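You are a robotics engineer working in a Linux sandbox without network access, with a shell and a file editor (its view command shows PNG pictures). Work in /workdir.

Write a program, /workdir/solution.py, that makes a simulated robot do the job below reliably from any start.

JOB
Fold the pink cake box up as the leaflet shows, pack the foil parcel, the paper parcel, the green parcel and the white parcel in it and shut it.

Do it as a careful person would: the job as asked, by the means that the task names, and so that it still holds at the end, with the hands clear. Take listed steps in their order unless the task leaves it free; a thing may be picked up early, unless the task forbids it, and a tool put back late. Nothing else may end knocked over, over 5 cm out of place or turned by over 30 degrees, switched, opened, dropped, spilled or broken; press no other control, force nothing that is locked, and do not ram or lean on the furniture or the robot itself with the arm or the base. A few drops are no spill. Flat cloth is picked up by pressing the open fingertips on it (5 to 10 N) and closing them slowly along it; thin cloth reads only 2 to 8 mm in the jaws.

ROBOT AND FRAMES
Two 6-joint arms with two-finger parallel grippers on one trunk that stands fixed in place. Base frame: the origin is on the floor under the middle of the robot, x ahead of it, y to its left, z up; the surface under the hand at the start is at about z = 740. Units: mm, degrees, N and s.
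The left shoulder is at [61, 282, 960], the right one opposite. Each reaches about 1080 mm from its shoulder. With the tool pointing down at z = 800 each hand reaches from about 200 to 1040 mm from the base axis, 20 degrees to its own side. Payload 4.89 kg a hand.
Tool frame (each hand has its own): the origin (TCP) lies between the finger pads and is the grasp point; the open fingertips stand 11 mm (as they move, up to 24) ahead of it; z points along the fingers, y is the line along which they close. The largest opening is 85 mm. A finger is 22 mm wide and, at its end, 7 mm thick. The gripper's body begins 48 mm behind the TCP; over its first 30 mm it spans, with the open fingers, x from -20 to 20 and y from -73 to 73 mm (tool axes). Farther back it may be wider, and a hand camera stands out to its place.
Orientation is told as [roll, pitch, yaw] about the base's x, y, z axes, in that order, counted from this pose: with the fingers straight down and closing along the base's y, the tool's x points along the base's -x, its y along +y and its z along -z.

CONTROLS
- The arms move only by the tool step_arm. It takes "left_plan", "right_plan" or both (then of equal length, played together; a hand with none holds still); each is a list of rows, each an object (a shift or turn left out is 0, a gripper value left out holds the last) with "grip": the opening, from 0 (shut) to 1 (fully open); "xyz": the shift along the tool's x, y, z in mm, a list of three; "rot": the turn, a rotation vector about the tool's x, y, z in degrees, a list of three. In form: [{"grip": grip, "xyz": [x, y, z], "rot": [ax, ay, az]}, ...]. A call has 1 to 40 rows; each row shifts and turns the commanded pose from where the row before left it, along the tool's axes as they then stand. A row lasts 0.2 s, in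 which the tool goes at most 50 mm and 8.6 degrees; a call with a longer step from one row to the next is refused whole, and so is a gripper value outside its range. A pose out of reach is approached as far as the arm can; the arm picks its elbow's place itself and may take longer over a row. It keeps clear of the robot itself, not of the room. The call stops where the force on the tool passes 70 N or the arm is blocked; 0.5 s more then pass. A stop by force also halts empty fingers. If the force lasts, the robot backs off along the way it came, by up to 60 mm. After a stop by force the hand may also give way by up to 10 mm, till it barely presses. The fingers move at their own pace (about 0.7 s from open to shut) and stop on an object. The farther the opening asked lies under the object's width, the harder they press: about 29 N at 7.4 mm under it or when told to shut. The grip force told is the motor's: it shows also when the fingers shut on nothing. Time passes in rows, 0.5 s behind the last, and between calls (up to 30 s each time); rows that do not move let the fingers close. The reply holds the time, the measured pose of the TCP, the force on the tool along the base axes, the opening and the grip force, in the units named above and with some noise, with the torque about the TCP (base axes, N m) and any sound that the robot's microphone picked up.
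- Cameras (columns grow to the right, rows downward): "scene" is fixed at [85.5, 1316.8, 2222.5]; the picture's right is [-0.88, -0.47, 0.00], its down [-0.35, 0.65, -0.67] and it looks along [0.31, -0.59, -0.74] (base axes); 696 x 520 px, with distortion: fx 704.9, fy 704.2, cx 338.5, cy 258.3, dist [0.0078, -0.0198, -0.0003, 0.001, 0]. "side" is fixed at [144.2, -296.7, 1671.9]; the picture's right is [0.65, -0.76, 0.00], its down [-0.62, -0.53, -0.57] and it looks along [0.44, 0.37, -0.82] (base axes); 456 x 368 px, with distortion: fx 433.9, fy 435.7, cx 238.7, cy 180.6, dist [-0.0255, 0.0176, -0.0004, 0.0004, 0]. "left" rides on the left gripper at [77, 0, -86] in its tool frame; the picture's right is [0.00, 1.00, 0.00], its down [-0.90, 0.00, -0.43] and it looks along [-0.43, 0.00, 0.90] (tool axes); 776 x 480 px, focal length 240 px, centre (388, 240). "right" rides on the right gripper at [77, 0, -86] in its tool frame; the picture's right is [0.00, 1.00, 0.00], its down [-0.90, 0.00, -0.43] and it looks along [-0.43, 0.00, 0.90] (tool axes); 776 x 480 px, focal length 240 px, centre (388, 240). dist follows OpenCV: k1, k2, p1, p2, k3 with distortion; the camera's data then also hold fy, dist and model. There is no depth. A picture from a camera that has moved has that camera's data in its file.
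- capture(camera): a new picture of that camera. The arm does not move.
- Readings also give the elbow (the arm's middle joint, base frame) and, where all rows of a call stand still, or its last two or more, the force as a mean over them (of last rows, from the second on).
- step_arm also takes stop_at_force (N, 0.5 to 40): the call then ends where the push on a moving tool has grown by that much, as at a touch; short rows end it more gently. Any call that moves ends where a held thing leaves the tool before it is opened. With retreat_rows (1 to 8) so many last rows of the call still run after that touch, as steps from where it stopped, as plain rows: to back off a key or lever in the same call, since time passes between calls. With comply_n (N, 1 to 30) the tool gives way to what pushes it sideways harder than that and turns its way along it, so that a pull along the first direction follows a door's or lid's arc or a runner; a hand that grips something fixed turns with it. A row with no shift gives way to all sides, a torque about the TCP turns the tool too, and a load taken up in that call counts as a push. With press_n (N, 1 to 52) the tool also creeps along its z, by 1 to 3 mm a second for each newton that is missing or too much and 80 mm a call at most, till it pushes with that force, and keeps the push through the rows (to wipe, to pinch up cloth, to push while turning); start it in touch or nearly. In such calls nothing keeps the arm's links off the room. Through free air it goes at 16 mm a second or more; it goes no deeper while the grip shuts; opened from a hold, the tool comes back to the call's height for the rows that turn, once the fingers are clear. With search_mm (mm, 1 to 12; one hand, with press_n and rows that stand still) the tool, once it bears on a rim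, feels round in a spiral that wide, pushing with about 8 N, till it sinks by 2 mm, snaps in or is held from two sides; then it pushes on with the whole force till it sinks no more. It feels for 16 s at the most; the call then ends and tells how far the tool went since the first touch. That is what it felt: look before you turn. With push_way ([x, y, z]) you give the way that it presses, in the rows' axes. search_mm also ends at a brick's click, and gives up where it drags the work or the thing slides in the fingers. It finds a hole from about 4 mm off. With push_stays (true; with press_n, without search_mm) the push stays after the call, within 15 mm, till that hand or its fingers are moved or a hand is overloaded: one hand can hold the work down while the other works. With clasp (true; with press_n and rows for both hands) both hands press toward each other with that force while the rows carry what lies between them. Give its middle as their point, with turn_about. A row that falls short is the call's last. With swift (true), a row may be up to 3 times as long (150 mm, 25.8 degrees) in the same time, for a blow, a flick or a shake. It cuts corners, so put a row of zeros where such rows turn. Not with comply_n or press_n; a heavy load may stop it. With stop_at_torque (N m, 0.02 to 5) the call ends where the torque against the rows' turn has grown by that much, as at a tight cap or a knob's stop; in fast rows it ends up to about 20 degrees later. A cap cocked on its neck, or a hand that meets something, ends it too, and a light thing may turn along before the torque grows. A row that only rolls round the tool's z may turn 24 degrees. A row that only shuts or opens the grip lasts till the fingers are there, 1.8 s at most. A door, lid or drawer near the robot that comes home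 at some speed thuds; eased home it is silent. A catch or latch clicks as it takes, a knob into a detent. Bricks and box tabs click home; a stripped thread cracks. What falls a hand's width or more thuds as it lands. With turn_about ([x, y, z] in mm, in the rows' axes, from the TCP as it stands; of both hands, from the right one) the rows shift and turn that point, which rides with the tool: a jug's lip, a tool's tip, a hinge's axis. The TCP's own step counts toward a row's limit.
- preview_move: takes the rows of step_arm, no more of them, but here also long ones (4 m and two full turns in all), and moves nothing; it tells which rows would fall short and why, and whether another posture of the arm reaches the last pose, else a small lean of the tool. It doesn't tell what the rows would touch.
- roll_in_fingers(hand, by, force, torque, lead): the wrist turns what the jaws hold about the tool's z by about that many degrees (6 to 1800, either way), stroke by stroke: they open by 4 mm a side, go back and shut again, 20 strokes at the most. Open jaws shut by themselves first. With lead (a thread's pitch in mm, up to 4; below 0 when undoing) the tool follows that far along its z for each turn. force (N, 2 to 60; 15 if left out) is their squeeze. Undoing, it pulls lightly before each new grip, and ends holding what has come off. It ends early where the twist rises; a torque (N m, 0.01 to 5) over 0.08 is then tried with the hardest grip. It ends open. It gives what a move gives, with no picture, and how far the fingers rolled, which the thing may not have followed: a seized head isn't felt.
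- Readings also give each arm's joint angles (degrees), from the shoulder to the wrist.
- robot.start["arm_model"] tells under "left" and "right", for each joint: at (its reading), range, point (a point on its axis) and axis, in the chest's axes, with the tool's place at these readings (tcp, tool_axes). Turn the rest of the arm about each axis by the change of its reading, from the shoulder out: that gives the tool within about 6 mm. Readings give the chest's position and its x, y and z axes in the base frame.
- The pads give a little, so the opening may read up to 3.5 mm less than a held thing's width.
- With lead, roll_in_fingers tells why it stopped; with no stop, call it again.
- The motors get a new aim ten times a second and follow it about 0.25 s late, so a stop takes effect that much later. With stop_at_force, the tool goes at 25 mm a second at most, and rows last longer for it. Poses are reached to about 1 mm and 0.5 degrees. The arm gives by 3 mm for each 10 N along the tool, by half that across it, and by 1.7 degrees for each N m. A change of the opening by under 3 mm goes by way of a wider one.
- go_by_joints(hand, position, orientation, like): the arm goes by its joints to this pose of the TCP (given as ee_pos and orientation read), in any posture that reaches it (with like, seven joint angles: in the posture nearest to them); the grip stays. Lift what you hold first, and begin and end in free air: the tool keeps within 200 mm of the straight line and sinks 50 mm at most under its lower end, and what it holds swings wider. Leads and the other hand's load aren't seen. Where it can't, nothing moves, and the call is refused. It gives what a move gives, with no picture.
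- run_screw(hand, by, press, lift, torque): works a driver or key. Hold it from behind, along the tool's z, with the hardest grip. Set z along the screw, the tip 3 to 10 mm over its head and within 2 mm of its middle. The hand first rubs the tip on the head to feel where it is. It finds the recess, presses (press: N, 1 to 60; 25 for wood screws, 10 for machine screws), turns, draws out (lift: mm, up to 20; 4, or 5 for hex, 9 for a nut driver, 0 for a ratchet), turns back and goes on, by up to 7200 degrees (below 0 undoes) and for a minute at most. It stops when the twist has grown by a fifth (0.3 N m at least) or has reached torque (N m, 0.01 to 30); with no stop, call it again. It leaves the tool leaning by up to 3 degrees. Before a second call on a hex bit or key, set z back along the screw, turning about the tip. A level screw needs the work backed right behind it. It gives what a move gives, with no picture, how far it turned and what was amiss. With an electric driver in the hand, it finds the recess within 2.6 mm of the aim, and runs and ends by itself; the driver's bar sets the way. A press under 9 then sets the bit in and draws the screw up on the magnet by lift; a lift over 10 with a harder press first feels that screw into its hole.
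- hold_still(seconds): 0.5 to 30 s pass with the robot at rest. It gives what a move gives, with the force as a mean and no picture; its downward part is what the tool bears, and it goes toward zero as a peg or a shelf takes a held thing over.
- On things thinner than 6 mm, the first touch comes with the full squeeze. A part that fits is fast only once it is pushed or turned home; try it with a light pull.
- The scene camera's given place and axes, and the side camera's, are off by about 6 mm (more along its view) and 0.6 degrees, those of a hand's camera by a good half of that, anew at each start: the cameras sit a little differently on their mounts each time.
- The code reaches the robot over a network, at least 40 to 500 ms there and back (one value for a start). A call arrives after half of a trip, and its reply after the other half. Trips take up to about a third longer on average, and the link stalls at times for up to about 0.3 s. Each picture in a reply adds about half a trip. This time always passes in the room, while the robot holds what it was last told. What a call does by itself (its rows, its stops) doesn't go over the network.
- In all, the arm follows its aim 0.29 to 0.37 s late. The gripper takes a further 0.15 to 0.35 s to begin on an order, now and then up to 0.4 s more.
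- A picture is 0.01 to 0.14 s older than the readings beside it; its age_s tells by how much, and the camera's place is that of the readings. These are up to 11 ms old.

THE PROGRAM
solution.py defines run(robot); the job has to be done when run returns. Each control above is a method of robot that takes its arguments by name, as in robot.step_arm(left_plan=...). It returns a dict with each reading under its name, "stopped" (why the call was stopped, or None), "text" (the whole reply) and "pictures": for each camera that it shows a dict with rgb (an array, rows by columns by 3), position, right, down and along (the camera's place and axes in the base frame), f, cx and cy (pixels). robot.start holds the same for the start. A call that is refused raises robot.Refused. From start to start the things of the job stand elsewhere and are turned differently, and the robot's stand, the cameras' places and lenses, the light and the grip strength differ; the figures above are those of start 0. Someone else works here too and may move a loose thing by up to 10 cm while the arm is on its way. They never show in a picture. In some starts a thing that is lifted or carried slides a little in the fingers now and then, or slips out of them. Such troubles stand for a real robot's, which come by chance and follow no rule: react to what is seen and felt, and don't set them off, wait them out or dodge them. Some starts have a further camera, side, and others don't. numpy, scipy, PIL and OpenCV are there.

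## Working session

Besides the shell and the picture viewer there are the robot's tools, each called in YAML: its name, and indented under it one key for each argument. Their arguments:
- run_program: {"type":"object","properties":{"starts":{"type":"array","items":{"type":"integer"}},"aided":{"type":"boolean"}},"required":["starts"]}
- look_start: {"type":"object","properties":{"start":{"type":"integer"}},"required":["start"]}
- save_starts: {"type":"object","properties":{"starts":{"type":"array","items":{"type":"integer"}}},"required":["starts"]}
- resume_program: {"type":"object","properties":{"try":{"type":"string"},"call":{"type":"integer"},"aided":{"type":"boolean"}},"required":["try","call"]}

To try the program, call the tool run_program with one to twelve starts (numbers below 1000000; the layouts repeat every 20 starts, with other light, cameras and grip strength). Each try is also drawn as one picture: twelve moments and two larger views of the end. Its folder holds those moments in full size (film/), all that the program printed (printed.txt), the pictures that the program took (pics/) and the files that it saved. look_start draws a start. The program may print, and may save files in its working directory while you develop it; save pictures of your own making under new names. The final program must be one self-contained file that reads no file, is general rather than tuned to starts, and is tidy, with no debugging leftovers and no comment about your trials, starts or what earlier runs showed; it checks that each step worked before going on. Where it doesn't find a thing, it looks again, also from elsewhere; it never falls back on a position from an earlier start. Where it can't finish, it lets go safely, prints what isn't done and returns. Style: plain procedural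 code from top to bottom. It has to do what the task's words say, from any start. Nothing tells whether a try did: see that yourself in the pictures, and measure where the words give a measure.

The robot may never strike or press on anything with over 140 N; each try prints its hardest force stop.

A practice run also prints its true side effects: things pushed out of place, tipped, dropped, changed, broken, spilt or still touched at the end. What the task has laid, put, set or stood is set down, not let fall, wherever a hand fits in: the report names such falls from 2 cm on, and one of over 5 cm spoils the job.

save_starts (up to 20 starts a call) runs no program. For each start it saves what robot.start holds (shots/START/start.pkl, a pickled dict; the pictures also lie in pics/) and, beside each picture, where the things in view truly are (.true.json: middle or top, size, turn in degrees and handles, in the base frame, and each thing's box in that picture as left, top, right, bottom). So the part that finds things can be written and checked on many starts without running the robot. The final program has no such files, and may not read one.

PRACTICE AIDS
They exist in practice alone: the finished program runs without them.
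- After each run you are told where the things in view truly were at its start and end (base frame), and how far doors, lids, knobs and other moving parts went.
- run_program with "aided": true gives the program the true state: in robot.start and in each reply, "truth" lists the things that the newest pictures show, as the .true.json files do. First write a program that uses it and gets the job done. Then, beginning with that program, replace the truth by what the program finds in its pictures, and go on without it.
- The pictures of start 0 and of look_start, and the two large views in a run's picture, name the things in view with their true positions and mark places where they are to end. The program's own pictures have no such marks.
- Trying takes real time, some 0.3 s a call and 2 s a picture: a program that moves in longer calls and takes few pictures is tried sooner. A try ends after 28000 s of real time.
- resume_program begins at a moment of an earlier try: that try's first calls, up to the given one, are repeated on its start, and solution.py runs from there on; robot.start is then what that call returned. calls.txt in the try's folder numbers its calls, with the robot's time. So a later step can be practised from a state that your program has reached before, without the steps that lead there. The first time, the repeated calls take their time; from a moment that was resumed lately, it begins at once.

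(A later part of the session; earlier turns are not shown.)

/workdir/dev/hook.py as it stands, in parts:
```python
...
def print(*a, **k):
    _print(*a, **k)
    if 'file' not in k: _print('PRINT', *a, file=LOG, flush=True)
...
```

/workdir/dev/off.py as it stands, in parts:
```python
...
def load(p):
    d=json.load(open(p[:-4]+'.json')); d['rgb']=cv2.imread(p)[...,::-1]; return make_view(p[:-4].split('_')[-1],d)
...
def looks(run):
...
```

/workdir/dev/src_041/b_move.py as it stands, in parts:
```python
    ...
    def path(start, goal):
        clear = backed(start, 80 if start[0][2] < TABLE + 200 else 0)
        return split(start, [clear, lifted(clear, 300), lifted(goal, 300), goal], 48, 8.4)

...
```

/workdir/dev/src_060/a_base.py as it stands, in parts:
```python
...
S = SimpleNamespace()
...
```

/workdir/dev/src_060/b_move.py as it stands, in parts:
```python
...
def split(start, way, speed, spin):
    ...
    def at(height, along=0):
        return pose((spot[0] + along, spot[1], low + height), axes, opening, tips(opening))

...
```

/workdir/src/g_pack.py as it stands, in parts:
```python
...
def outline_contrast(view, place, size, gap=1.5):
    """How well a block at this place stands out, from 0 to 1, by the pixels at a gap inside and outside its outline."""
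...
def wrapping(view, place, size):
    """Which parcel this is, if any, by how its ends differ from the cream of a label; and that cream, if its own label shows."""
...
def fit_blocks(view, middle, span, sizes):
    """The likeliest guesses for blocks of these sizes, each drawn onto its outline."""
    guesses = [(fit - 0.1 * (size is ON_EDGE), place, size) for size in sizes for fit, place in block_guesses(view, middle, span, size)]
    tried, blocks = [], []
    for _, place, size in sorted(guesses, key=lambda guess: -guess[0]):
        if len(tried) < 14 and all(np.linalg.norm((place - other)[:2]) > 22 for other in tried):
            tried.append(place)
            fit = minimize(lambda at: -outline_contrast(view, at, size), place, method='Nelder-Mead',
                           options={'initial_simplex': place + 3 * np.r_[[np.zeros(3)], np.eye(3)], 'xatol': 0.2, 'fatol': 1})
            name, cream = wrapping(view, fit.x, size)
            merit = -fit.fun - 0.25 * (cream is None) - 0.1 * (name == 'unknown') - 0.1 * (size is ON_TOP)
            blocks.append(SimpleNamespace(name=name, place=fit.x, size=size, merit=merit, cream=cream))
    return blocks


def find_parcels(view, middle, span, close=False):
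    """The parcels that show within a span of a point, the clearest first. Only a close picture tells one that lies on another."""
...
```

View /tmp/s.png

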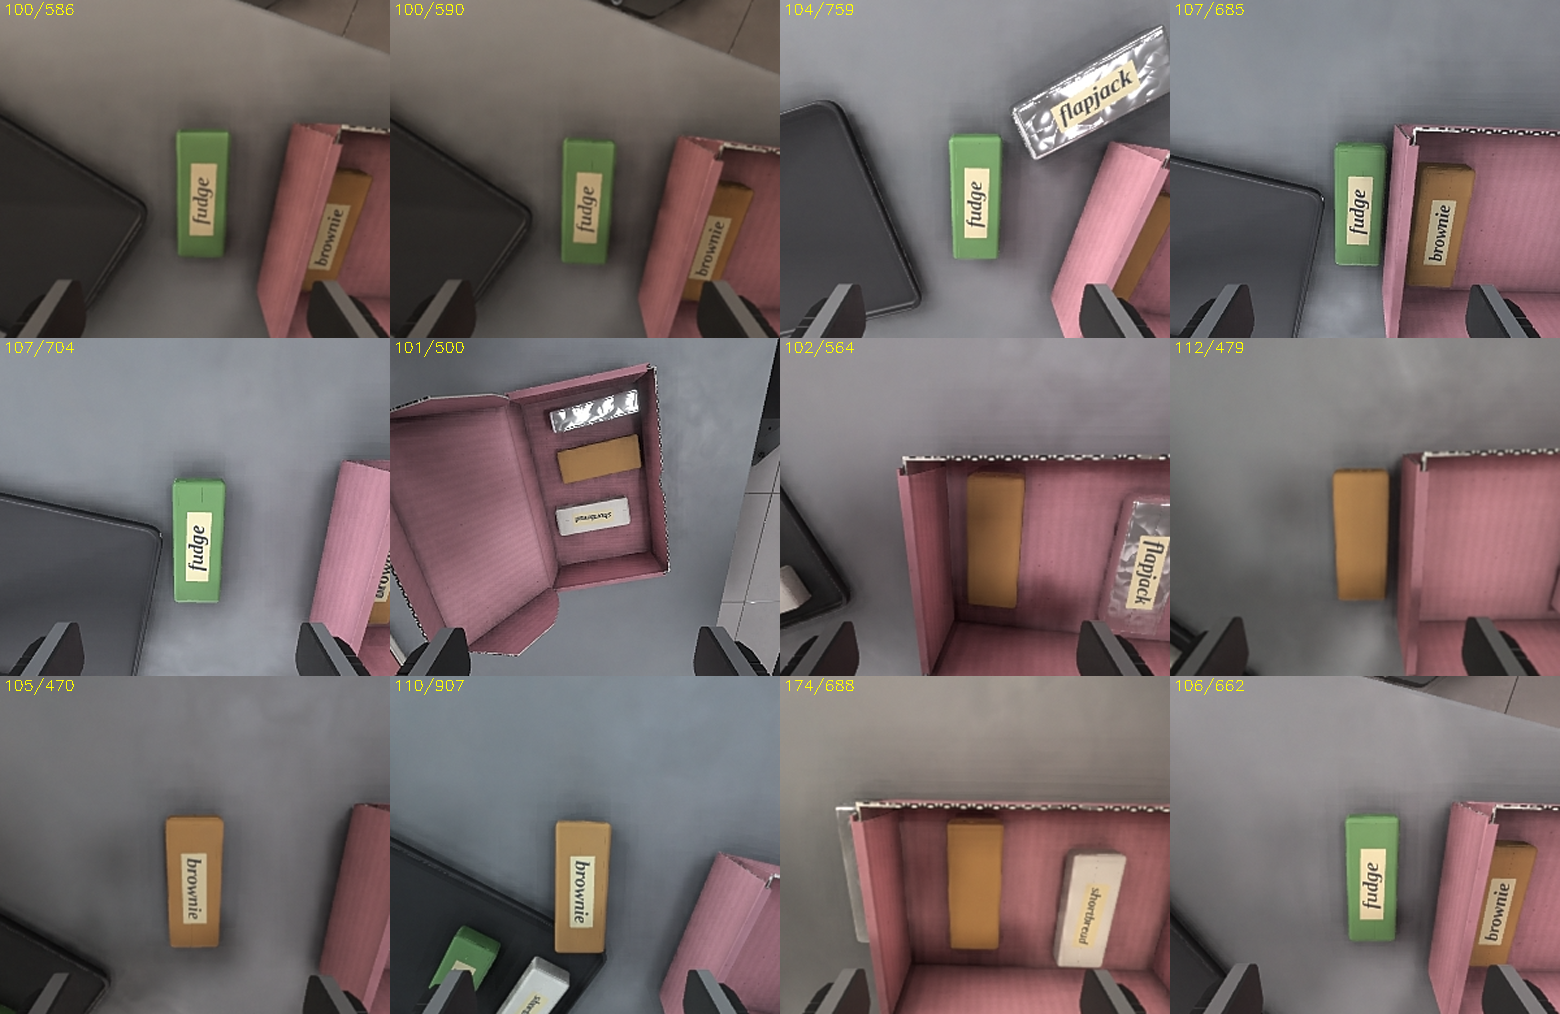

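```bash
cd /workdir && cp src/g_pack.py /tmp/g_old.py && cat > dev/evalp.py <<'E'
"""evalp.py TAG [part] : parcel finder over logged looks -> /tmp/ev_TAG_part.pkl"""
exec(open('/workdir/dev/off.py').read())
import os,inspect
tag,part=sys.argv[1],int(sys.argv[2])
if not os.path.exists('/tmp/evalset.pkl'):
    E=[]
    for run in sorted(glob.glob('/workdir/runs/062_*')+glob.glob('/workdir/runs/059_*')+glob.glob('/workdir/runs/050_*')):
        run=os.path.basename(run); seen=[]
        if not os.path.exists(f'/workdir/runs/{run}/looks.pkl'): continue
        for l in looks(run):
            if l['name']!='parcels': continue
            d=json.load(open(l['files'][0][:-4]+'.json')); P={n[:-7]:t for n,t in l['T'].items() if 'parcel' in n}
            key=np.r_[d['position'],np.array(d['right'])*100,sum((np.array(t['centre']) for t in P.values()),np.zeros(3))]
            odd=any(t.get('tilt',0)>4 or t['centre'][2]<751.5 or t['centre'][2]>756 for t in P.values())
            if any(np.abs(key-k).max()<10 for k in seen): continue
            seen.append(key); E.append(dict(run=run,call=l['call'],file=l['files'][0],args=l['args'],P=P,mount=l['mount'],odd=odd))
    rs=np.random.RandomState(0); E=[e for e in E if rs.rand()<(0.75 if e['odd'] else 0.3)]
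    pickle.dump(E,open('/tmp/evalset.pkl','wb')); print(len(E),sum(e['odd'] for e in E))
    sys.exit()
E=pickle.load(open('/tmp/evalset.pkl','rb')); out={}; t=time.time()
for i in range(part,len(E),2):
    e=E[i]; S.mount=e['mount']
    F=find_parcels(load(e['file']),*e['args'],e['args'][1]==120)
    out[i]=[(p.name,p.place,'E' if p.size[1]<30 else 'T' if p.size[2]>10 else 'L',p.merit) for p in F]
pickle.dump(out,open(f'/tmp/ev_{tag}_{part}.pkl','wb')); print(time.time()-t)
E
cat > dev/evals.py <<'E'
import sys,pickle,numpy as np,collections
E=pickle.load(open('/tmp/evalset.pkl','rb'))
for tag in sys.argv[1].split(','):
    out={**pickle.load(open(f'/tmp/ev_{tag}_0.pkl','rb')),**pickle.load(open(f'/tmp/ev_{tag}_1.pkl','rb'))}
    C=collections.defaultdict(list); fp=[]; bad=[]
    for i,F in out.items():
        e=E[i]; mid,span=e['args']; kind={120:'close',110:'box'}.get(span,'far')
        for n,t in e['P'].items():
            c=np.array(t['centre']); d=np.linalg.norm(c[:2]-np.array(mid[:2]))
            if d>{'close':18,'box':90,'far':230}[kind]: continue
            tl=t.get('tilt',0); st='flip' if tl>150 else 'edge' if tl>60 else 'lean' if tl>4 else 'top' if c[2]>765 else 'table' if c[2]<751.5 else 'up'
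            m=[f for f in F if np.linalg.norm(f[1][:2]-c[:2])<12]
            want={'edge':'E','top':'T'}.get(st,'L')
            ok=bool(m) and m[0][0] in (n,{'foil':'white','white':'foil'}.get(n)) and (kind!='close' or m[0][3]>0.65 and (m[0][2]==want or st=='lean'))
            C[kind,st].append((ok,ok and m[0][0]==n,np.linalg.norm(m[0][1][:2]-c[:2]) if m else np.nan,m[0][3] if m else np.nan))
            if not ok or m[0][0]!=n: bad.append((kind,st,n,e['run'][:3]+'/'+e['run'][9:],e['call'],m and (m[0][0],m[0][2],round(m[0][3],2))))
        for f in F:
            if f[0]!='unknown' and all(np.linalg.norm(f[1][:2]-t['centre'][:2])>12 for t in e['P'].values()): fp.append((kind,e['run'][:3]+'/'+e['run'][9:],e['call'],f[0],f[1].round(),f[2],round(f[3],2)))
    print('==',tag)
    for k in sorted(C): a=np.array(C[k],float); print(k,len(a),'ok',int(a[:,0].sum()),'exact',int(a[:,1].sum()),'err %.1f %.1f'%(np.nanmean(a[:,2]),np.nanpercentile(a[:,2],95)),'merit %.2f'%np.nanmedian(a[:,3]))
    print('fp',collections.Counter(f[0] for f in fp),'>0.65',collections.Counter(f[0] for f in fp if f[-1]>0.65))
if len(sys.argv)>2:
    for b in sorted(bad,key=str):
        if b[0] in sys.argv[2]: print(b)
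    for f in fp:
        if f[0] in sys.argv[2] and f[-1]>0.6: print('FP',f)
E
rm -f /tmp/evalset.pkl; python3 dev/evalp.py x 0; export OMP_NUM_THREADS=1 OPENBLAS_NUM_THREADS=1; (timeout 500 python3 dev/evalp.py old 0 & timeout 500 python3 dev/evalp.py old 1; wait); python3 dev/evals.py old
```

```text
389 310
144.87226223945618
149.73284721374512
== old
('box', 'edge') 4 ok 2 exact 2 err 4.1 5.4 merit 0.57
('box', 'flip') 31 ok 27 exact 27 err 1.7 2.8 merit 0.82
('box', 'up') 88 ok 88 exact 87 err 1.7 3.6 merit 0.87
('close', 'edge') 7 ok 6 exact 6 err 2.6 8.4 merit 0.74
('close', 'flip') 11 ok 6 exact 6 err 1.6 2.7 merit 0.78
('close', 'lean') 9 ok 9 exact 9 err 2.8 5.7 merit 0.82
('close', 'table') 43 ok 36 exact 35 err 1.5 3.6 merit 0.87
('close', 'top') 1 ok 1 exact 1 err 1.1 1.1 merit 0.86
('close', 'up') 63 ok 63 exact 63 err 1.4 2.6 merit 0.97
('far', 'edge') 21 ok 17 exact 17 err 3.4 6.1 merit 0.67
('far', 'flip') 15 ok 14 exact 14 err 1.9 5.2 merit 0.85
('far', 'lean') 13 ok 11 exact 11 err 2.3 3.1 merit 0.88
('far', 'table') 48 ok 45 exact 45 err 3.6 5.6 merit 0.79
('far', 'top') 1 ok 1 exact 1 err 5.4 5.4 merit 0.87
('far', 'up') 336 ok 327 exact 324 err 1.3 2.3 merit 0.99
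fp Counter({'close': 13, 'far': 9}) >0.65 Counter({'far': 2, 'close': 1})
```

```bash
cd /workdir && python3 - <<'E'
p='src/g_pack.py'; s=open(p).read()
def rep(a,b):
    global s
    assert s.count(a)==1,a
    s=s.replace(a,b)
rep('''    """The likeliest guesses for blocks of these sizes, each drawn onto its outline."""
''','''    """The likeliest guesses for blocks of these sizes, each drawn onto its outline. That may be a few per cent smaller or larger."""
    def misfit(at):
        scale = 1 + np.clip(at[3], -6, 4) / 100
        return -outline_contrast(view, at[:3], size * (scale, scale, 1, 1))

''')
rep('''            fit = minimize(lambda at: -outline_contrast(view, at, size), place, method='Nelder-Mead',
                           options={'initial_simplex': place + 3 * np.r_[[np.zeros(3)], np.eye(3)], 'xatol': 0.2, 'fatol': 1})
            name, cream = wrapping(view, fit.x, size)
''','''            first = np.r_[place, 0]
            fit = minimize(misfit, first, method='Nelder-Mead', options={'initial_simplex': np.r_[[first], first - 3 * np.eye(4)], 'xatol': 0.2, 'fatol': 1})
            name, cream = wrapping(view, fit.x[:3], size)
''')
rep("place=fit.x, size","place=fit.x[:3], size")
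open(p,'w').write(s)
E
export OMP_NUM_THREADS=1 OPENBLAS_NUM_THREADS=1; (timeout 550 python3 dev/evalp.py sc 0 & timeout 550 python3 dev/evalp.py sc 1; wait); python3 dev/evals.py sc close,box,far
```

```text
166.7958574295044
171.7822082042694
== sc
('box', 'edge') 4 ok 2 exact 2 err 3.1 4.8 merit 0.73
('box', 'flip') 31 ok 27 exact 27 err 1.5 2.5 merit 0.84
('box', 'up') 88 ok 88 exact 87 err 1.4 2.9 merit 0.94
('close', 'edge') 7 ok 6 exact 6 err 2.7 8.1 merit 0.75
('close', 'flip') 11 ok 6 exact 6 err 1.4 2.4 merit 0.83
('close', 'lean') 9 ok 9 exact 9 err 3.3 6.3 merit 0.84
('close', 'table') 43 ok 42 exact 41 err 1.2 2.4 merit 0.91
('close', 'top') 1 ok 1 exact 1 err 0.9 0.9 merit 0.86
('close', 'up') 63 ok 63 exact 63 err 1.1 2.2 merit 1.00
('far', 'edge') 21 ok 19 exact 19 err 3.4 5.1 merit 0.67
('far', 'flip') 15 ok 14 exact 14 err 1.9 4.3 merit 0.75
('far', 'lean') 13 ok 11 exact 11 err 3.2 6.2 merit 0.92
('far', 'table') 48 ok 45 exact 45 err 3.4 6.1 merit 0.81
('far', 'top') 1 ok 1 exact 1 err 6.4 6.4 merit 0.96
('far', 'up') 336 ok 327 exact 324 err 1.2 2.4 merit 1.00
fp Counter({'close': 28, 'far': 11}) >0.65 Counter({'close': 8, 'far': 2})
('box', 'edge', 'foil', '062/101', 433, [])
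('box', 'edge', 'foil', '062/101', 486, [])
('box', 'flip', 'foil', '062/105', 418, ('unknown', 'L', np.float64(0.73)))
('box', 'flip', 'foil', '062/105', 447, ('unknown', 'L', np.float64(0.73)))
('box', 'flip', 'foil', '062/105', 466, ('unknown', 'L', np.float64(0.76)))
('box', 'flip', 'foil', '062/105', 514, ('unknown', 'L', np.float64(0.8)))
('box', 'up', 'white', '062/104', 755, ('foil', 'L', np.float64(0.98)))
('close', 'edge', 'foil', '062/174', 498, ('unknown', 'L', np.float64(0.72)))
('close', 'flip', 'foil', '062/105', 422, ('unknown', 'L', np.float64(0.83)))
('close', 'flip', 'paper', '062/103', 508, ('paper', 'L', np.float64(0.61)))
('close', 'flip', 'paper', '062/112', 496, ('paper', 'L', np.float64(0.62)))
('close', 'flip', 'paper', '062/112', 558, ('paper', 'L', np.float64(0.63)))
('close', 'flip', 'paper', '062/174', 569, ('paper', 'L', np.float64(0.61)))
('close', 'table', 'green', '062/100', 586, ('green', 'L', np.float64(0.64)))
('close', 'table', 'white', '062/104', 559, ('foil', 'L', np.float64(0.95)))
('far', 'edge', 'paper', '059/70', 119, [])
('far', 'edge', 'paper', '062/105', 516, [])
('far', 'flip', 'paper', '062/112', 572, [])
('far', 'lean', 'paper', '062/110', 882, [])
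('far', 'lean', 'paper', '062/110', 884, [])
('far', 'table', 'foil', '062/104', 518, [])
('far', 'table', 'green', '062/106', 514, [])
('far', 'table', 'green', '062/107', 710, [])
('far', 'up', 'foil', '059/25', 108, ('white', 'L', np.float64(0.98)))
('far', 'up', 'foil', '059/25', 143, ('white', 'L', np.float64(0.95)))
('far', 'up', 'foil', '059/61', 34, ('white', 'L', np.float64(0.8)))
('far', 'up', 'green', '050/75', 381, [])
('far', 'up', 'green', '059/25', 34, [])
('far', 'up', 'green', '059/61', 34, [])
('far', 'up', 'green', '059/70', 44, [])
('far', 'up', 'green', '062/102', 576, [])
('far', 'up', 'green', '062/174', 581, [])
('far', 'up', 'paper', '050/75', 381, [])
('far', 'up', 'white', '050/75', 381, [])
('far', 'up', 'white', '062/110', 882, [])
FP ('close', '050/61', 327, 'green', array([ 642., -139.,   94.]), 'T', np.float64(0.63))
FP ('far', '062/100', 348, 'foil', array([ 534., -249.,  160.]), 'L', np.float64(0.67))
FP ('close', '062/101', 325, 'green', array([ 642., -138.,   94.]), 'T', np.float64(0.62))
FP ('close', '062/102', 533, 'foil', array([553., -82., 122.]), 'T', np.float64(0.66))
FP ('close', '062/107', 489, 'paper', array([ 580., -107.,   -4.]), 'T', np.float64(0.68))
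FP ('close', '062/110', 378, 'green', array([566., -83., 172.]), 'T', np.float64(0.68))
FP ('close', '062/110', 435, 'paper', array([ 582., -129.,  173.]), 'T', np.float64(0.64))
FP ('far', '062/112', 494, 'foil', array([ 637., -402.,  100.]), 'E', np.float64(0.74))
FP ('close', '059/67', 15, 'foil', array([ 547., -209.,  178.]), 'E', np.float64(0.75))
FP ('close', '062/102', 494, 'green', array([ 503., -117.,  123.]), 'T', np.float64(0.64))
FP ('close', '062/103', 462, 'foil', array([469.,  70.,  11.]), 'L', np.float64(0.68))
FP ('close', '062/104', 489, 'paper', array([ 590., -174.,   37.]), 'T', np.float64(0.64))
FP ('close', '062/106', 367, 'paper', array([ 654., -151.,  131.]), 'T', np.float64(0.61))
FP ('close', '062/106', 547, 'foil', array([486.,  32.,  10.]), 'L', np.float64(0.64))
FP ('close', '062/107', 516, 'paper', array([ 579., -107.,   -4.]), 'T', np.float64(0.69))
FP ('far', '062/107', 720, 'foil', array([ 590., -242.,   14.]), 'E', np.float64(0.61))
FP ('close', '062/110', 342, 'paper', array([ 582., -129.,  173.]), 'T', np.float64(0.67))
FP ('close', '062/110', 529, 'paper', array([ 581., -129.,  173.]), 'T', np.float64(0.66))
FP ('far', '062/110', 882, 'foil', array([600.,  -6., 170.]), 'L', np.float64(0.65))
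```

```bash
cd /workdir && f(){ awk -v a="$2" -v n=$3 'index($0,a){f=1} f&&c++<n' runs/062_start$1/log.txt | sed -e 's/  */ /g' -e 's/\[ /[/g' | grep -v "F\[[-01 ]*\] *$" | cut -c1-150; }; echo 107; f 107 "CASE foil open-196" 48; echo 174; f 174 "CASE foil open-158" 50;  echo 112; grep -B3 -A2 "out of reach" runs/062_start112/log.txt | cut -c1-250
```

```text
107
CASE foil open-196 doneTrue at [-11. -197. 20.] yaw-1 tilt6
#20 call 337 t1604 s1107 drop the foil parcel 0mm0.2 1mm0.3
 act
339 parcels white:[-0.6 -1. ]1 c1.00 green:[-0. -0.6]1 c1.00 paper:[-0.6 0.1]1 c1.00 foil:[-0.3 3.1]-1 c0.88
341 parcels paper:[-0.3 0.1]0 c0.99 white:[-2. 0.]1 c0.89 green:[-0.1 -0.1]1 c0.82 unknown:at[580.9 -348.5 75.1] c0.51 EDGE
343 parcels foil:[2.7 0.6]-2 c0.87 paper:[-0.2 -0.5]0 c0.80 green:[-14.1 5.1]1 c0.55 EDGE
344 r[-8 -196 48] F[-1 0 0] w51.2 
345 r[-8 -196 11] F[0 0 0] w51.2 
346 r[-8 -196 9] F[0 0 0] w36.0 
348 r[-8 -196 11] F[0 1 0] w51.3 
349 r[-8 -196 121] F[0 0 1] w51.3 
351 parcels green:[0.2 -0.4]1 c1.00 paper:[-0.5 -0. ]-0 c1.00 white:[-0.4 -1.3]1 c0.99 foil:[-0.2 3.5]-1 c0.88 unknown:at[619. -397. 62.1] c0.68 unkno
352 r[16 -383 121] F[0 2 -1] 
353 parcels paper:[-0.1 -0. ]1 c0.99 white:[-3.7 0.1]0 c0.88 green:[1. -2.2]1 c0.80
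355 parcels foil:[2.6 0.7]-1 c0.91
356 parcels foil:[2.6 0.7]-1 c0.90 paper:[-12.8 5.9]3 c0.75 EDGE
358 parcels white:[-0.6 -0.7]1 c1.00 paper:[-0.6 -0. ]0 c1.00 green:[-0. -0.4]0 c1.00 foil:[-0.2 3.1]-1 c0.90 unknown:at[618.3 -398.6 60.4] c0.65
360 parcels foil:[2.1 0.7]-1 c0.87 paper:[-0.8 8.9]1 c0.50
361 r[-8 -197 47] F[0 0 0] w51.3 
362 r[-8 -196 12] F[0 0 0] w51.3 
363 r[-8 -196 9] F[0 1 -1] w36.0 
365 r[-8 -196 12] F[0 0 -1] w51.2 
366 r[-8 -196 121] F[1 0 0] w51.2 
368 parcels white:[-0.7 -1.3]1 c1.00 green:[-0.1 -0.9]0 c1.00 paper:[-0.8 -0.2]1 c1.00 foil:[0.5 3.1]-2 c0.89 unknown:at[619.9 -398.2 64. ] c0.69
370 parcels paper:[-0.2 0.1]1 c0.99 white:[-3.9 0.1]0 c0.88 green:[0.1 -0.3]1 c0.82
372 parcels foil:[3.3 0.5]-2 c0.88 paper:[-1. 9.]3 c0.51
373 parcels foil:[3.3 0.7]-2 c0.88 paper:[-12.9 6. ]3 c0.74 EDGE
375 parcels white:[-0.7 -0.9]1 c1.00 green:[-0. -0.3]0 c1.00 paper:[-0.7 0. ]0 c1.00 foil:[0.7 3.6]-2 c0.88 unknown:at[593.5 -410.1 69.7] c0.68
377 parcels paper:[-0.2 0.1]0 c0.99 white:[-3.1 0.2]1 c0.88 green:[1.1 -0.9]3 c0.78
379 parcels foil:[2.8 0.8]-1 c0.88 paper:[-1.1 8.9]1 c0.51
380 r[-8 -195 47] F[0 0 0] w51.0 
381 r[-9 -196 11] F[0 0 0] w51.0 
382 r[-9 -196 9] F[0 0 0] w35.9 
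384 r[-9 -196 11] F[0 1 0] w51.3 
385 r[-9 -196 122] F[-1 0 1] w51.3 
387 parcels green:[-0.2 -0.4]1 c1.00 white:[-0.5 -0.9]1 c1.00 paper:[-0.8 -0.2]1 c1.00 foil:[0.4 2.7]-2 c0.89 unknown:at[625.6 -401.2 52. ] c0.65 unkn
389 parcels paper:[-0. 0.2]1 c0.99 white:[0.6 0.1]0 c0.91 green:[0. -0.8]3 c0.80
391 parcels foil:[3.2 0.4]-1 c0.88 paper:[-0.9 8.8]1 c0.52
174
CASE foil open-158 doneTrue at [-16. -148. 10.] yaw1 tilt0
#20 call 340 t1605 s1168 drop the foil parcel 0mm0.2 1mm0.3
 act
342 parcels green:[1. 1.]-0 c1.00 white:[1. 0.3]-0 c1.00 paper:[0.9 0.7]-0 c0.99 foil:[2.3 0.8]1 c0.73
344 parcels white:[-0.4 0.4]0 c0.98 paper:[-0.5 0.1]-0 c0.96 green:[-0.3 -1.3]-1 c0.87
346 parcels foil:[1.6 0.8]-0 c0.89
348 l[-15 100 44] F[1 0 1] w42.0 
349 l[-14 101 41] F[-1 1 0] w7.0 g26 LIW=93 box[469 155 741 11]
350 l[-14 156 42] F[0 0 0] w7.0 g27 box[458 209 741 11]
351 l[-15 104 43] F[0 0 1] w27.4 
352 l[-43 104 117] F[0 0 -1] w27.4 
357 == look [458.8 207.4 11.7] err[0.6 -1.4 0.3] LID=-30/-31 LWT=90/86 RWT=90/84 RIW=90/96 RW=92/88 share0.96 cpu1.3 
359 parcels green:[1. 1.1]-0 c1.00 white:[1.1 0.5]-0 c1.00 paper:[0.9 0.8]-0 c0.99 foil:[2.9 -2.9]-0 c0.68 unknown:at[533.1 -406.4 88.7] c0.61 EDGE
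361 parcels white:[-0.9 0.2]-0 c0.97 paper:[-0.6 -0.3]-0 c0.94 green:[-0.5 -1.1]-0 c0.88
363 parcels foil:[1.5 0.9]-0 c0.86
364 r[-16 -198 48] F[0 1 0] w51.2 
365 r[-17 -198 11] F[0 0 0] w51.2 
366 r[-16 -197 9] F[-1 0 1] w36.1 
368 r[-16 -197 11] F[0 0 0] w51.3 
369 r[-16 -197 121] F[0 0 0] w51.3 
371 parcels green:[1.2 0.9]-0 c1.00 white:[0.9 0.3]-0 c1.00 paper:[1. 0.8]-0 c0.99 foil:[2.3 -3. ]2 c0.71 unknown:at[540.2 -404.9 56.5] c0.50
373 parcels white:[-0.4 0.7]0 c0.97 paper:[-0.5 0.2]-0 c0.92 green:[-0.7 -0.9]-0 c0.87
375 parcels foil:[1.3 0.6]0 c0.87
376 parcels foil:[1.2 0.6]0 c0.87
378 parcels green:[1.4 1. ]-0 c1.00 white:[1.4 0.3]-0 c1.00 paper:[1.1 0.8]-0 c0.99 foil:[2.9 -3.2]1 c0.71
380 parcels white:[-0.4 0.6]0 c0.97 paper:[-0.5 0.3]0 c0.93 green:[-0.8 0.6]-0 c0.88
382 parcels foil:[1.2 0.6]0 c0.89
383 r[-17 -197 48] F[-1 0 1] w51.5 
384 r[-17 -196 11] F[0 0 0] w51.5 
385 r[-17 -196 9] F[0 -1 0] w35.8 
387 r[-17 -196 11] F[0 -1 -1] w51.2 
388 r[-17 -196 121] F[1 0 0] w51.2 
390 parcels white:[1.2 0.6]-0 c1.00 green:[1.2 1. ]-0 c1.00 paper:[1.1 0.7]-0 c0.99 foil:[3.7 -3. ]1 c0.70 unknown:at[544.9 -408.1 61.3] c0.59
392 parcels white:[-0.8 0.2]-0 c0.98 paper:[-0.5 -0.3]-0 c0.94 green:[-0.5 -1.2]-0 c0.88
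394 parcels foil:[2. 1.4]1 c0.82
395 parcels foil:[2.1 0.6]1 c0.85
397 parcels green:[1.2 0.8]-0 c1.00 white:[1.2 0.8]-0 c1.00 paper:[1.2 0.6]-0 c0.99 foil:[3.9 -3. ]1 c0.70
399 parcels white:[-0.2 0.5]0 c0.98 paper:[-0.4 0.2]-0 c0.92 green:[-0.7 0.4]-0 c0.89
112
484 l[-16 103  41] F[1 0 0] w6.9 g23 
485 l[-15 151  42] F[ 0  0 -1] w6.7 g24 f[ 6 83 13]-0 box[445 250 741  11]
486 l[-16  83  43] F[1 0 0] w27.7 
487 l[-17  83  47] F[ 0 -1  0] w27.7 left hand out of reach, approached as far as the arm can: row 1 (row 1: the arm would meet the robot's body; short by 16.0 mm and 0.0 degrees) 
PRINT While letting go: the left hand was stopped: out of reach
492 == look [446.4 248.7  11.3] err[ 1.1 -0.8  0.1] LID=-29/-30 LWT=90/81 LIW=90/98 share0.93 cpu1.4 
494    parcels white:[0.1 0.5]-0 c1.00 green:[0.9 0.6]-0 c0.99 unknown:at[ 635.2 -402.9   83.2] c0.66 EDGE paper:[ 1.9 -1.9]-0 c0.60
```

```bash
cd /workdir; cat mk; ls -la src dev | head -100; wc -l src/*
```

```text
#!/usr/bin/env python3
"""mk final | mk [truth] [stop=K] [from=RUN:K]"""
import sys, glob, pickle, base64, zlib
src = ''.join(open(f).read() for f in sorted(glob.glob('/workdir/src/*.py')))
A = dict((a.split('=') + [''])[:2] for a in sys.argv[1:])
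if 'final' not in A:
    resume, n = None, 0
    if 'from' in A:
        run, k = A['from'].split(':'); f = open(glob.glob(f'/workdir/runs/{run}*/states.pkl')[0], 'rb')
        while True:
            kk, n, what, state, T = pickle.load(f)
            if kk == int(k): break
        resume = (kk, base64.b64encode(zlib.compress(pickle.dumps((state, T)))).decode()); print('resume at call', n, what)
    src += f"\n\nFROM, USE_TRUTH, STOP = {n}, {'truth' in A}, {A.get('stop')}\nRESUME = {resume!r}\n" + open('/workdir/dev/hook.py').read()
open('/workdir/solution.py', 'w').write(src)
dev:
total 408
drwxr-xr-x 12 agent agent  4096 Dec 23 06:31 .
drwxr-xr-x  9 agent agent  4096 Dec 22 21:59 ..
-rw-r--r--  1 agent agent 76071 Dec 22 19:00 bound.pkl
-rw-r--r--  1 agent agent   992 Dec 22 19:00 calib.py
-rw-r--r--  1 agent agent  1650 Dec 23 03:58 crowd.py
-rw-r--r--  1 agent agent  1418 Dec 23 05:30 drops.py
-rw-r--r--  1 agent agent   954 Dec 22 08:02 e1.py
-rw-r--r--  1 agent agent   463 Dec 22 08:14 e2.py
-rw-r--r--  1 agent agent  1408 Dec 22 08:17 e3.py
-rw-r--r--  1 agent agent  2177 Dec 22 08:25 e4.py
-rw-r--r--  1 agent agent   823 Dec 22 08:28 e5.py
-rw-r--r--  1 agent agent  1851 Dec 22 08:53 e6.py
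-rw-r--r--  1 agent agent   853 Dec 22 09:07 e7.py
-rw-r--r--  1 agent agent   369 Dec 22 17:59 ed.py
-rw-r--r--  1 agent agent   790 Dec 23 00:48 ends.py
-rw-r--r--  1 agent agent  1661 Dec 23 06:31 evalp.py
-rw-r--r--  1 agent agent  2006 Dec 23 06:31 evals.py
-rw-r--r--  1 agent agent   529 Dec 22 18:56 gapat.py
-rw-r--r--  1 agent agent  6577 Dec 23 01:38 hook.py
-rw-r--r--  1 agent agent  2792 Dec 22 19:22 kin.py
-rw-r--r--  1 agent agent  1800 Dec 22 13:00 layouts.py
-rw-r--r--  1 agent agent   892 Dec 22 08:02 lib0.py
-rw-r--r--  1 agent agent  5000 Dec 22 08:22 lib1.py
-rw-r--r--  1 agent agent  7822 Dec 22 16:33 lib2.py
-rw-r--r--  1 agent agent  4790 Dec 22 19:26 mock.py
-rw-r--r--  1 agent agent  3753 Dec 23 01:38 mock2.py
-rw-r--r--  1 agent agent  2087 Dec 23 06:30 off.py
-rw-r--r--  1 agent agent  1295 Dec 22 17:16 pf.py
-rw-r--r--  1 agent agent  1024 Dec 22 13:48 pk.py
-rw-r--r--  1 agent agent 62424 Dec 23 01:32 solution_054.py
-rw-r--r--  1 agent agent 63304 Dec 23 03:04 solution_056.py
drwxr-xr-x  2 agent agent  4096 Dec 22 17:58 src_040
drwxr-xr-x  2 agent agent  4096 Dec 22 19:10 src_041
drwxr-xr-x  2 agent agent  4096 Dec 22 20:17 src_043
drwxr-xr-x  2 agent agent  4096 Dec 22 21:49 src_044
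drwxr-xr-x  2 agent agent  4096 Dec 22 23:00 src_045
drwxr-xr-x  2 agent agent  4096 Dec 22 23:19 src_045b
drwxr-xr-x  2 agent agent  4096 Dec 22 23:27 src_050
drwxr-xr-x  2 agent agent  4096 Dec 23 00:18 src_053
drwxr-xr-x  2 agent agent  4096 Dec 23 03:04 src_056
drwxr-xr-x  2 agent agent  4096 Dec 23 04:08 src_060
-rw-r--r--  1 agent agent  7993 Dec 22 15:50 st.py
-rw-r--r--  1 agent agent  1194 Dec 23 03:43 survey_off.py
-rw-r--r--  1 agent agent  1276 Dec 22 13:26 topdown.py
-rw-r--r--  1 agent agent   861 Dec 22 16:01 ur.py
-rw-r--r--  1 agent agent   707 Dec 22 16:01 world.py
-rw-r--r--  1 agent agent   760 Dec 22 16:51 x.py
-rw-r--r--  1 agent agent  7894 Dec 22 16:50 x_038.py

src:
total 88
drwxr-xr-x 2 agent agent  4096 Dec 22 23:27 .
drwxr-xr-x 9 agent agent  4096 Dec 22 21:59 ..
-rw-r--r-- 1 agent agent  4490 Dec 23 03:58 a_base.py
-rw-r--r-- 1 agent agent  8688 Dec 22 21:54 b_move.py
-rw-r--r-- 1 agent agent  5678 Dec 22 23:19 c_see.py
-rw-r--r-- 1 agent agent  3638 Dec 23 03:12 d_room.py
-rw-r--r-- 1 agent agent  3506 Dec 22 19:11 e_look.py
-rw-r--r-- 1 agent agent 19454 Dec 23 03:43 f_fold.py
-rw-r--r-- 1 agent agent 14779 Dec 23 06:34 g_pack.py
-rw-r--r-- 1 agent agent  4729 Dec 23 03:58 h_run.py
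  123 src/a_base.py
  211 src/b_move.py
  115 src/c_see.py
   69 src/d_room.py
   77 src/e_look.py
  399 src/f_fold.py
  303 src/g_pack.py
  122 src/h_run.py
 1419 total
```

```bash
cd /workdir; cat src/g_pack.py
```

```text
# ---------------------------------------------------------------- parcels

# A parcel's length and width, and the heights of its bottom and top. One that has slipped may stand on edge or lie on another.
LYING, ON_EDGE, ON_TOP = vec(90, 35, 3, 24), vec(90, 21, 3, 38), vec(90, 35, 24, 45)
ALIKE = {'foil': 'white', 'white': 'foil'}


def outline_contrast(view, place, size, gap=1.5):
    """How well a block at this place stands out, from 0 to 1, by the pixels at a gap inside and outside its outline."""
    corners = [(u * size[0], v * size[1], z) for u in (-0.5, 0.5) for v in (-0.5, 0.5) for z in size[2:]]
    pixels = to_pixels(view, on_table(place, corners))
    hull = pixels[cv2.convexHull(pixels.astype(np.float32), returnPoints=False)[:, 0]]
    sides = np.roll(hull, -1, axis=0) - hull
    lengths = np.linalg.norm(sides, axis=1)
    points = (hull + sides * np.linspace(0.1, 0.9, 12)[:, None, None]).reshape(-1, 2)
    normals = np.tile(sides[:, ::-1] * (gap, -gap) / lengths[:, None], (12, 1))
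    steps = [sample(plane, points + normals) - sample(plane, points - normals) for plane in view.shade]
    contrast = np.tanh(np.abs(steps).max(axis=0) / (0.2 * gap))
    return np.average(contrast * (1 - sample(view.hidden, points, 1)), weights=np.tile(lengths, 12))


def wrapping(view, place, size):
    """Which parcel this is, if any, by how its ends differ from the cream of a label; and that cream, if its own label shows."""
    def colours(along, across):
        patch = np.array([(u, v * size[1], size[3]) for u in along for v in np.linspace(-across, across, 11)])
        return np.array([sample(plane, to_pixels(view, on_table(place, patch))) for plane in view.shade])

    label = colours(range(-20, 21), 0.2)
    cream = np.median(label[:, label[1] >= np.median(label[1])], axis=1)
    labelled = cream[1] - np.percentile(label[1], 5) > 0.12 and -0.06 < cream[1] - cream[2] < 0.34 and abs(cream[0] - cream[1]) < 0.17 and cream[1] > 4.4
    ends = [colours(along, 0.27) for along in (range(-39, -29), range(30, 40))]
    red, green, blue = np.median(np.hstack(ends), axis=1) - (cream if labelled else S.cream)
    crinkles = np.mean([np.ptp(np.percentile(end[1], (10, 90))) for end in ends])
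    hues = np.diff(np.hstack(ends), axis=0)
    name = 'unknown' if labelled else None
    if np.ptp(np.percentile(hues, (15, 85), axis=1), axis=0).max() < 0.16:
        if green - red > 0.12 and green - blue > 0.05:
            name = 'green'
        elif red - green > 0.1 and green - blue > 0.1:
            name = 'paper'
        elif abs(red - green) < 0.12 and green - blue < 0.02 and green > -0.9:
            name = 'foil' if crinkles + max(0, -green) * (0.5 if labelled else 0.2) > 0.15 else 'white'
    return name, cream if labelled else None


def block_guesses(view, middle, span, size):
    """Where within a span of a point four edges show that would fit a block's top: (how well, place)."""
    def side_pair(edges, blur, apart, axis):
        edges = cv2.dilate(cv2.blur(edges, blur), np.ones((3, 3)))
        return np.roll(edges, int(apart / 4), axis) * np.roll(edges, -int(apart / 4), axis)

    ticks = np.arange(-span - 50, span + 50, 2.0)
    grid = np.stack(np.meshgrid(ticks, ticks, size[3], indexing='ij'), axis=-1)[:, :, 0]
    guesses = []
    for angle in range(0, 180, 6):
        points = on_table((*middle[:2], angle), grid)
        pixels = to_pixels(view, points).astype(np.float32)
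        shown = cv2.remap(view.hidden, pixels, None, cv2.INTER_NEAREST, borderValue=1) == 0
        top = np.array([cv2.remap(plane, pixels, None, cv2.INTER_LINEAR) for plane in view.shade])
        ends, flanks = (np.tanh(np.abs(change).max(axis=0) / 0.12) * shown for change in np.gradient(top, axis=(1, 2)))
        fit = (side_pair(flanks, (1, 40), size[1], 1) * side_pair(ends, (int(size[1] * 0.4), 1), size[0], 0)) ** 0.25
        best = (fit > 0.5) & (fit == cv2.dilate(fit, np.ones((11, 11)))) & (np.linalg.norm(grid[..., :2], axis=2) < span)
        guesses += [(fit[i, j], vec(*points[i, j, :2], angle)) for i, j in np.argwhere(best)]
    return guesses


def fit_blocks(view, middle, span, sizes):
    """The likeliest guesses for blocks of these sizes, each drawn onto its outline. That may be a few per cent smaller or larger."""
    def misfit(at):
        scale = 1 + np.clip(at[3], -6, 4) / 100
        return -outline_contrast(view, at[:3], size * (scale, scale, 1, 1))

    guesses = [(fit - 0.1 * (size is ON_EDGE), place, size) for size in sizes for fit, place in block_guesses(view, middle, span, size)]
    tried, blocks = [], []
    for _, place, size in sorted(guesses, key=lambda guess: -guess[0]):
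        if len(tried) < 14 and all(np.linalg.norm((place - other)[:2]) > 22 for other in tried):
            tried.append(place)
            first = np.r_[place, 0]
            fit = minimize(misfit, first, method='Nelder-Mead', options={'initial_simplex': np.r_[[first], first - 3 * np.eye(4)], 'xatol': 0.2, 'fatol': 1})
            name, cream = wrapping(view, fit.x[:3], size)
            merit = -fit.fun - 0.25 * (cream is None) - 0.1 * (name == 'unknown') - 0.1 * (size is ON_TOP)
            blocks.append(SimpleNamespace(name=name, place=fit.x[:3], size=size, merit=merit, cream=cream))
    return blocks


def find_parcels(view, middle, span, close=False):
    """The parcels that show within a span of a point, the clearest first. Only a close picture tells one that lies on another."""
    blocks = fit_blocks(view, middle, span, [LYING, ON_EDGE]) + fit_blocks(view, middle, span, [ON_TOP] * close)
    found = []
    for block in sorted(blocks, key=lambda block: -block.merit):
        if block.name and block.merit > 0.5 and not any(overlap(block, other) for other in found):
            found.append(block)
    if found and found[0].merit > 0.9:
        S.cream = found[0].cream
    return found


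def overlap(parcel, other):
    spine = [(u, 0, 0) for u in range(-28, 29, 7)]
    return np.linalg.norm(on_table(parcel.place, spine)[:, None] - on_table(other.place, spine), axis=2).min() < 22


def apart(parcel, other):
    return np.linalg.norm((parcel.place - other.place)[:2])


def lengthwise(parcel):
    return vec(cos(parcel.place[2]), sin(parcel.place[2]), 0)


def spot_in_box(parcel):
    """Its u, v and angle."""
    return np.r_[in_frame(S.place, (*parcel.place[:2], 0))[:2], wrap(parcel.place[2] - S.place[2], 180)]


def is_inside(parcel):
    u, v, _ = spot_in_box(parcel)
    return abs(u) < 62 and abs(v) < 100


def look_into_box():
    """Notes the box's place and the spots of the parcels in it."""
    look(['lid'])
    x, y, _ = on_table(S.place, (-10, 0, 0))
    parcels = find_parcels(view_from('right', x, y, 310, S.place[2]), S.place, 110)
    S.packed = [spot_in_box(parcel) for parcel in parcels if is_inside(parcel)]


def packed_between(low, high):
    return [spot for spot in S.packed if low < spot[1] < high]


def over_parcel(parcel, height, opening=None):
    """The hand with its fingertips at a height over a parcel's bottom. In the box it keeps off the side walls, and leans from them."""
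    u, v, _ = spot_in_box(parcel)
    lean = 0
    if is_inside(parcel):
        limit = 84 - parcel.size[1] / 2
        lean = np.interp(v, [-limit, 24 - limit, limit - 24, limit], [15, 0, 0, -15]) * (parcel.size is not ON_TOP)
        v = np.clip(v, -limit, limit)
    yaw = wrap(parcel.place[2] - 30, 180) + 30 - S.place[2]
    return pose((u, v, parcel.size[2] + height), tool(yaw, 0, lean), opening, ahead=19)


def hover_over(name, stowed):
    """Finds a parcel, and holds the open hand over it till a close picture shows it lying there.

    Foil and white paper can pass for each other, from afar above all; the foil parcel is stowed on the left."""
    def find(view, middle, span, names, close=False):
        parcels = find_parcels(view, middle, span, close)
        loose = [parcel for parcel in parcels if all(np.linalg.norm((spot_in_box(parcel) - spot)[:2]) > 15 for spot in stowed if spot[1] > 0)]
        return sorted((parcel for parcel in loose if parcel.name in names), key=lambda parcel: 0.1 * (parcel.name != name) - parcel.merit)

    def close_look(parcel, names):
        for _ in range(3):
            reach('right', over_parcel(parcel, 110, 85), 200)
            seen = min(find(snap('right'), parcel.place, 120, names, True), key=lambda seen: apart(seen, parcel), default=None)
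            if not seen or apart(seen, parcel) < 15 and seen.merit > 0.65:
                return seen
            parcel = seen

    alike = [name, ALIKE.get(name)]
    lookouts = [(530, -150, 0), (560, -260, 90), (400, -200, 0), (640, -120, 0)]
    lookouts.insert(0 if len(S.packed) > len(stowed) else 2, (*on_table(S.place, (0, -70, 0))[:2], 90))
    for count, (x, y, yaw) in enumerate(lookouts):
        view = view_from('right', x, y, 400, yaw)
        for parcel in find(view, to_plane(view, vec(388, 165)[None], TABLE)[0], 270, alike)[:3]:
            parcel = close_look(parcel, [name] if name == 'foil' and count < 2 else alike)
            if parcel:
                return parcel
    raise Trouble(f'the {name} parcel was not found')


def off_centre(parcel):
    """How far along its length the parcel lies from the middle of the jaws that have shut on it."""
    view = snap('right')
    return max(range(-46, 47, 2), key=lambda shift: outline_contrast(view, parcel.place + lengthwise(parcel) * shift, parcel.size, 6))


def lower_to(lowest):
    """Tells whether the parcel in the jaws came all the way down."""
    move('right', [lowest], speed=1.5, stop_at_force=3, carrying=True)
    return tip_of('right')[2] < 20


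def release(opening):
    """Opens the jaws and draws them out, slowly while they are between parcels."""
    grip('right', opening)
    move('right', [lifted(S.aim['right'], height) for height in (34, 38, 42, 46, 50, 140)], speed=20)


def shove(parcel, toward):
    """A shut finger pushes a parcel lengthwise, the way nearer to a direction, as far as the tray's rim. Tells which way."""
    def behind(distance, height):
        position, axes, _ = over_parcel(parcel, height + 2)
        return position - way * distance, axes, 0

    way = lengthwise(parcel) * np.copysign(1, lengthwise(parcel) @ toward)
    reach('right', behind(65, 55), 140, speed=25)
    if not move('right', [behind(65, 14)], speed=5, stop_at_force=4):
        move('right', [behind(22, 14)], speed=3, stop_at_force=2)
    move('right', [lifted(S.aim['right'], 140)], speed=20)
    return way


def make_way(parcel):
    """Pushes a parcel and the neighbour that lies in the fingers' way past each other."""
    fingers = on_table(parcel.place, [(0, v, 0) for v in (-30, 30)])
    for other in find_parcels(snap('right'), parcel.place, 120, True):
        gap = np.max(np.abs(in_frame(other.place, fingers) / other.size[:3])[:, :2], axis=1).min()
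        if apart(other, parcel) > 8 and gap < 0.7:
            shove(other, -shove(parcel, (parcel.place - other.place) * (1, 1, 0)))
            return


def slide_box_aside(distance):
    """Leaves the hand room round a parcel that has fallen beside the box."""
    travel({})
    carry_by_side_wall(1, np.r_[on_table(S.place, (0, distance, 0))[:2], S.place[2]])
    let_go()
    look(['lid'])


def grasp(parcel):
    """Tells whether the jaws have shut on the parcel's middle. If not, they come up again."""
    width = parcel.size[1]
    move('right', [over_parcel(parcel, 45, width + 16)], speed=20)
    if move('right', [over_parcel(parcel, 8)], speed=5, stop_at_force=4) and tip_of('right')[2] > parcel.size[2] + 13:
        # A finger has landed on a neighbour. If the parcel leans on that, the closing jaws tip it off.
        move('right', [backed(S.aim['right'], 4, opening) for opening in np.arange(width + 16, 15, -5)])
    else:
        grip('right', width - 5)
        if abs(opening_of('right') - width) < 3 and abs(off_centre(parcel)) <= 8:
            return True
    release(width + 16)
    return False


def take(name, stowed):
    """Grips a parcel. If that fails though the parcel has not been moved, something is in the fingers' way."""
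    missed = None
    for _ in range(7):
        parcel = hover_over(name, stowed)
        v = spot_in_box(parcel)[1]
        if not is_inside(parcel) and -180 < v < -80:
            slide_box_aside(v + 200)
        elif missed and apart(parcel, missed) < 6:
            make_way(parcel)
            missed = None
        elif grasp(parcel):
            return parcel
        else:
            missed = parcel
    raise Trouble('the fingers did not get round the parcel')


def pack(name, seat, stowed):
    """Carries a parcel in over the front part of the side wall, clear of the lid's wing, and sets it down at v = seat."""
    def in_box(u, v, height):
        return pose((u, v, height), tool(), ahead=22)

    parcel, S.set_down = take(name, stowed), None
    width = parcel.size[1]
    way = [over_parcel(parcel, 95)] + [in_box(-12, -170, 95)] * (not is_inside(parcel)) + [in_box(-5, seat, 93)]
    try:
        move('right', [over_parcel(parcel, 45)], speed=10, carrying=True)
        move('right', way + [in_box(2, seat, 38)], speed=30, carrying=True)
        if not lower_to(in_box(4, seat, 0)):
            raise Trouble('the parcel came down on something')
    except Trouble:
        if abs(opening_of('right') - width) < 3:
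            u, v, _ = tip_of('right')
            way_back = way[::-1] if abs(u) < 66 and abs(v) < 160 else way[:1]
            move('right', [lifted(S.aim['right'], 115), *way_back, over_parcel(parcel, 30)], speed=25)
            lower_to(over_parcel(parcel, 0))
            release(width + 5)
        raise
    release(opening_of('right') + 4)
    S.set_down = name


def finger_into_box(u, v):
    reach('right', pose((u, v, 35), tool(), 0), 140, speed=25)
    if move('right', [pose((u, v, 6), tool())], speed=5, stop_at_force=4):
        raise Trouble('the fingers came down on something')


def spread_pair():
    """Opening fingers push the first two parcels out toward the side walls, leaving room there for the lid's wings."""
    u, v, _ = np.mean(S.packed, axis=0) if len(S.packed) == 2 else (4, 0, 0)
    finger_into_box(u, v)
    move('right', [pose((u, np.interp(opening, [0, 77], [v, 1.5]), 6), tool(), opening, tips(opening)) for opening in range(7, 78, 5)])
    move('right', [pose((u, 1.5, 12), tool(), 68, 15), pose((u, 1.5, 130), tool())], speed=20)


def nudge_third():
    """A shut finger pushes the third parcel up to the first, to make room for the last."""
    u, v, _ = packed_between(-50, 30)[0]
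    finger_into_box(u, v - 35)
    move('right', [pose((u, 7.5, 6), tool())], speed=3, stop_at_force=8)
    move('right', [pose((u, 2, 10), tool()), pose((u, 2, 140), tool())], speed=20)
```

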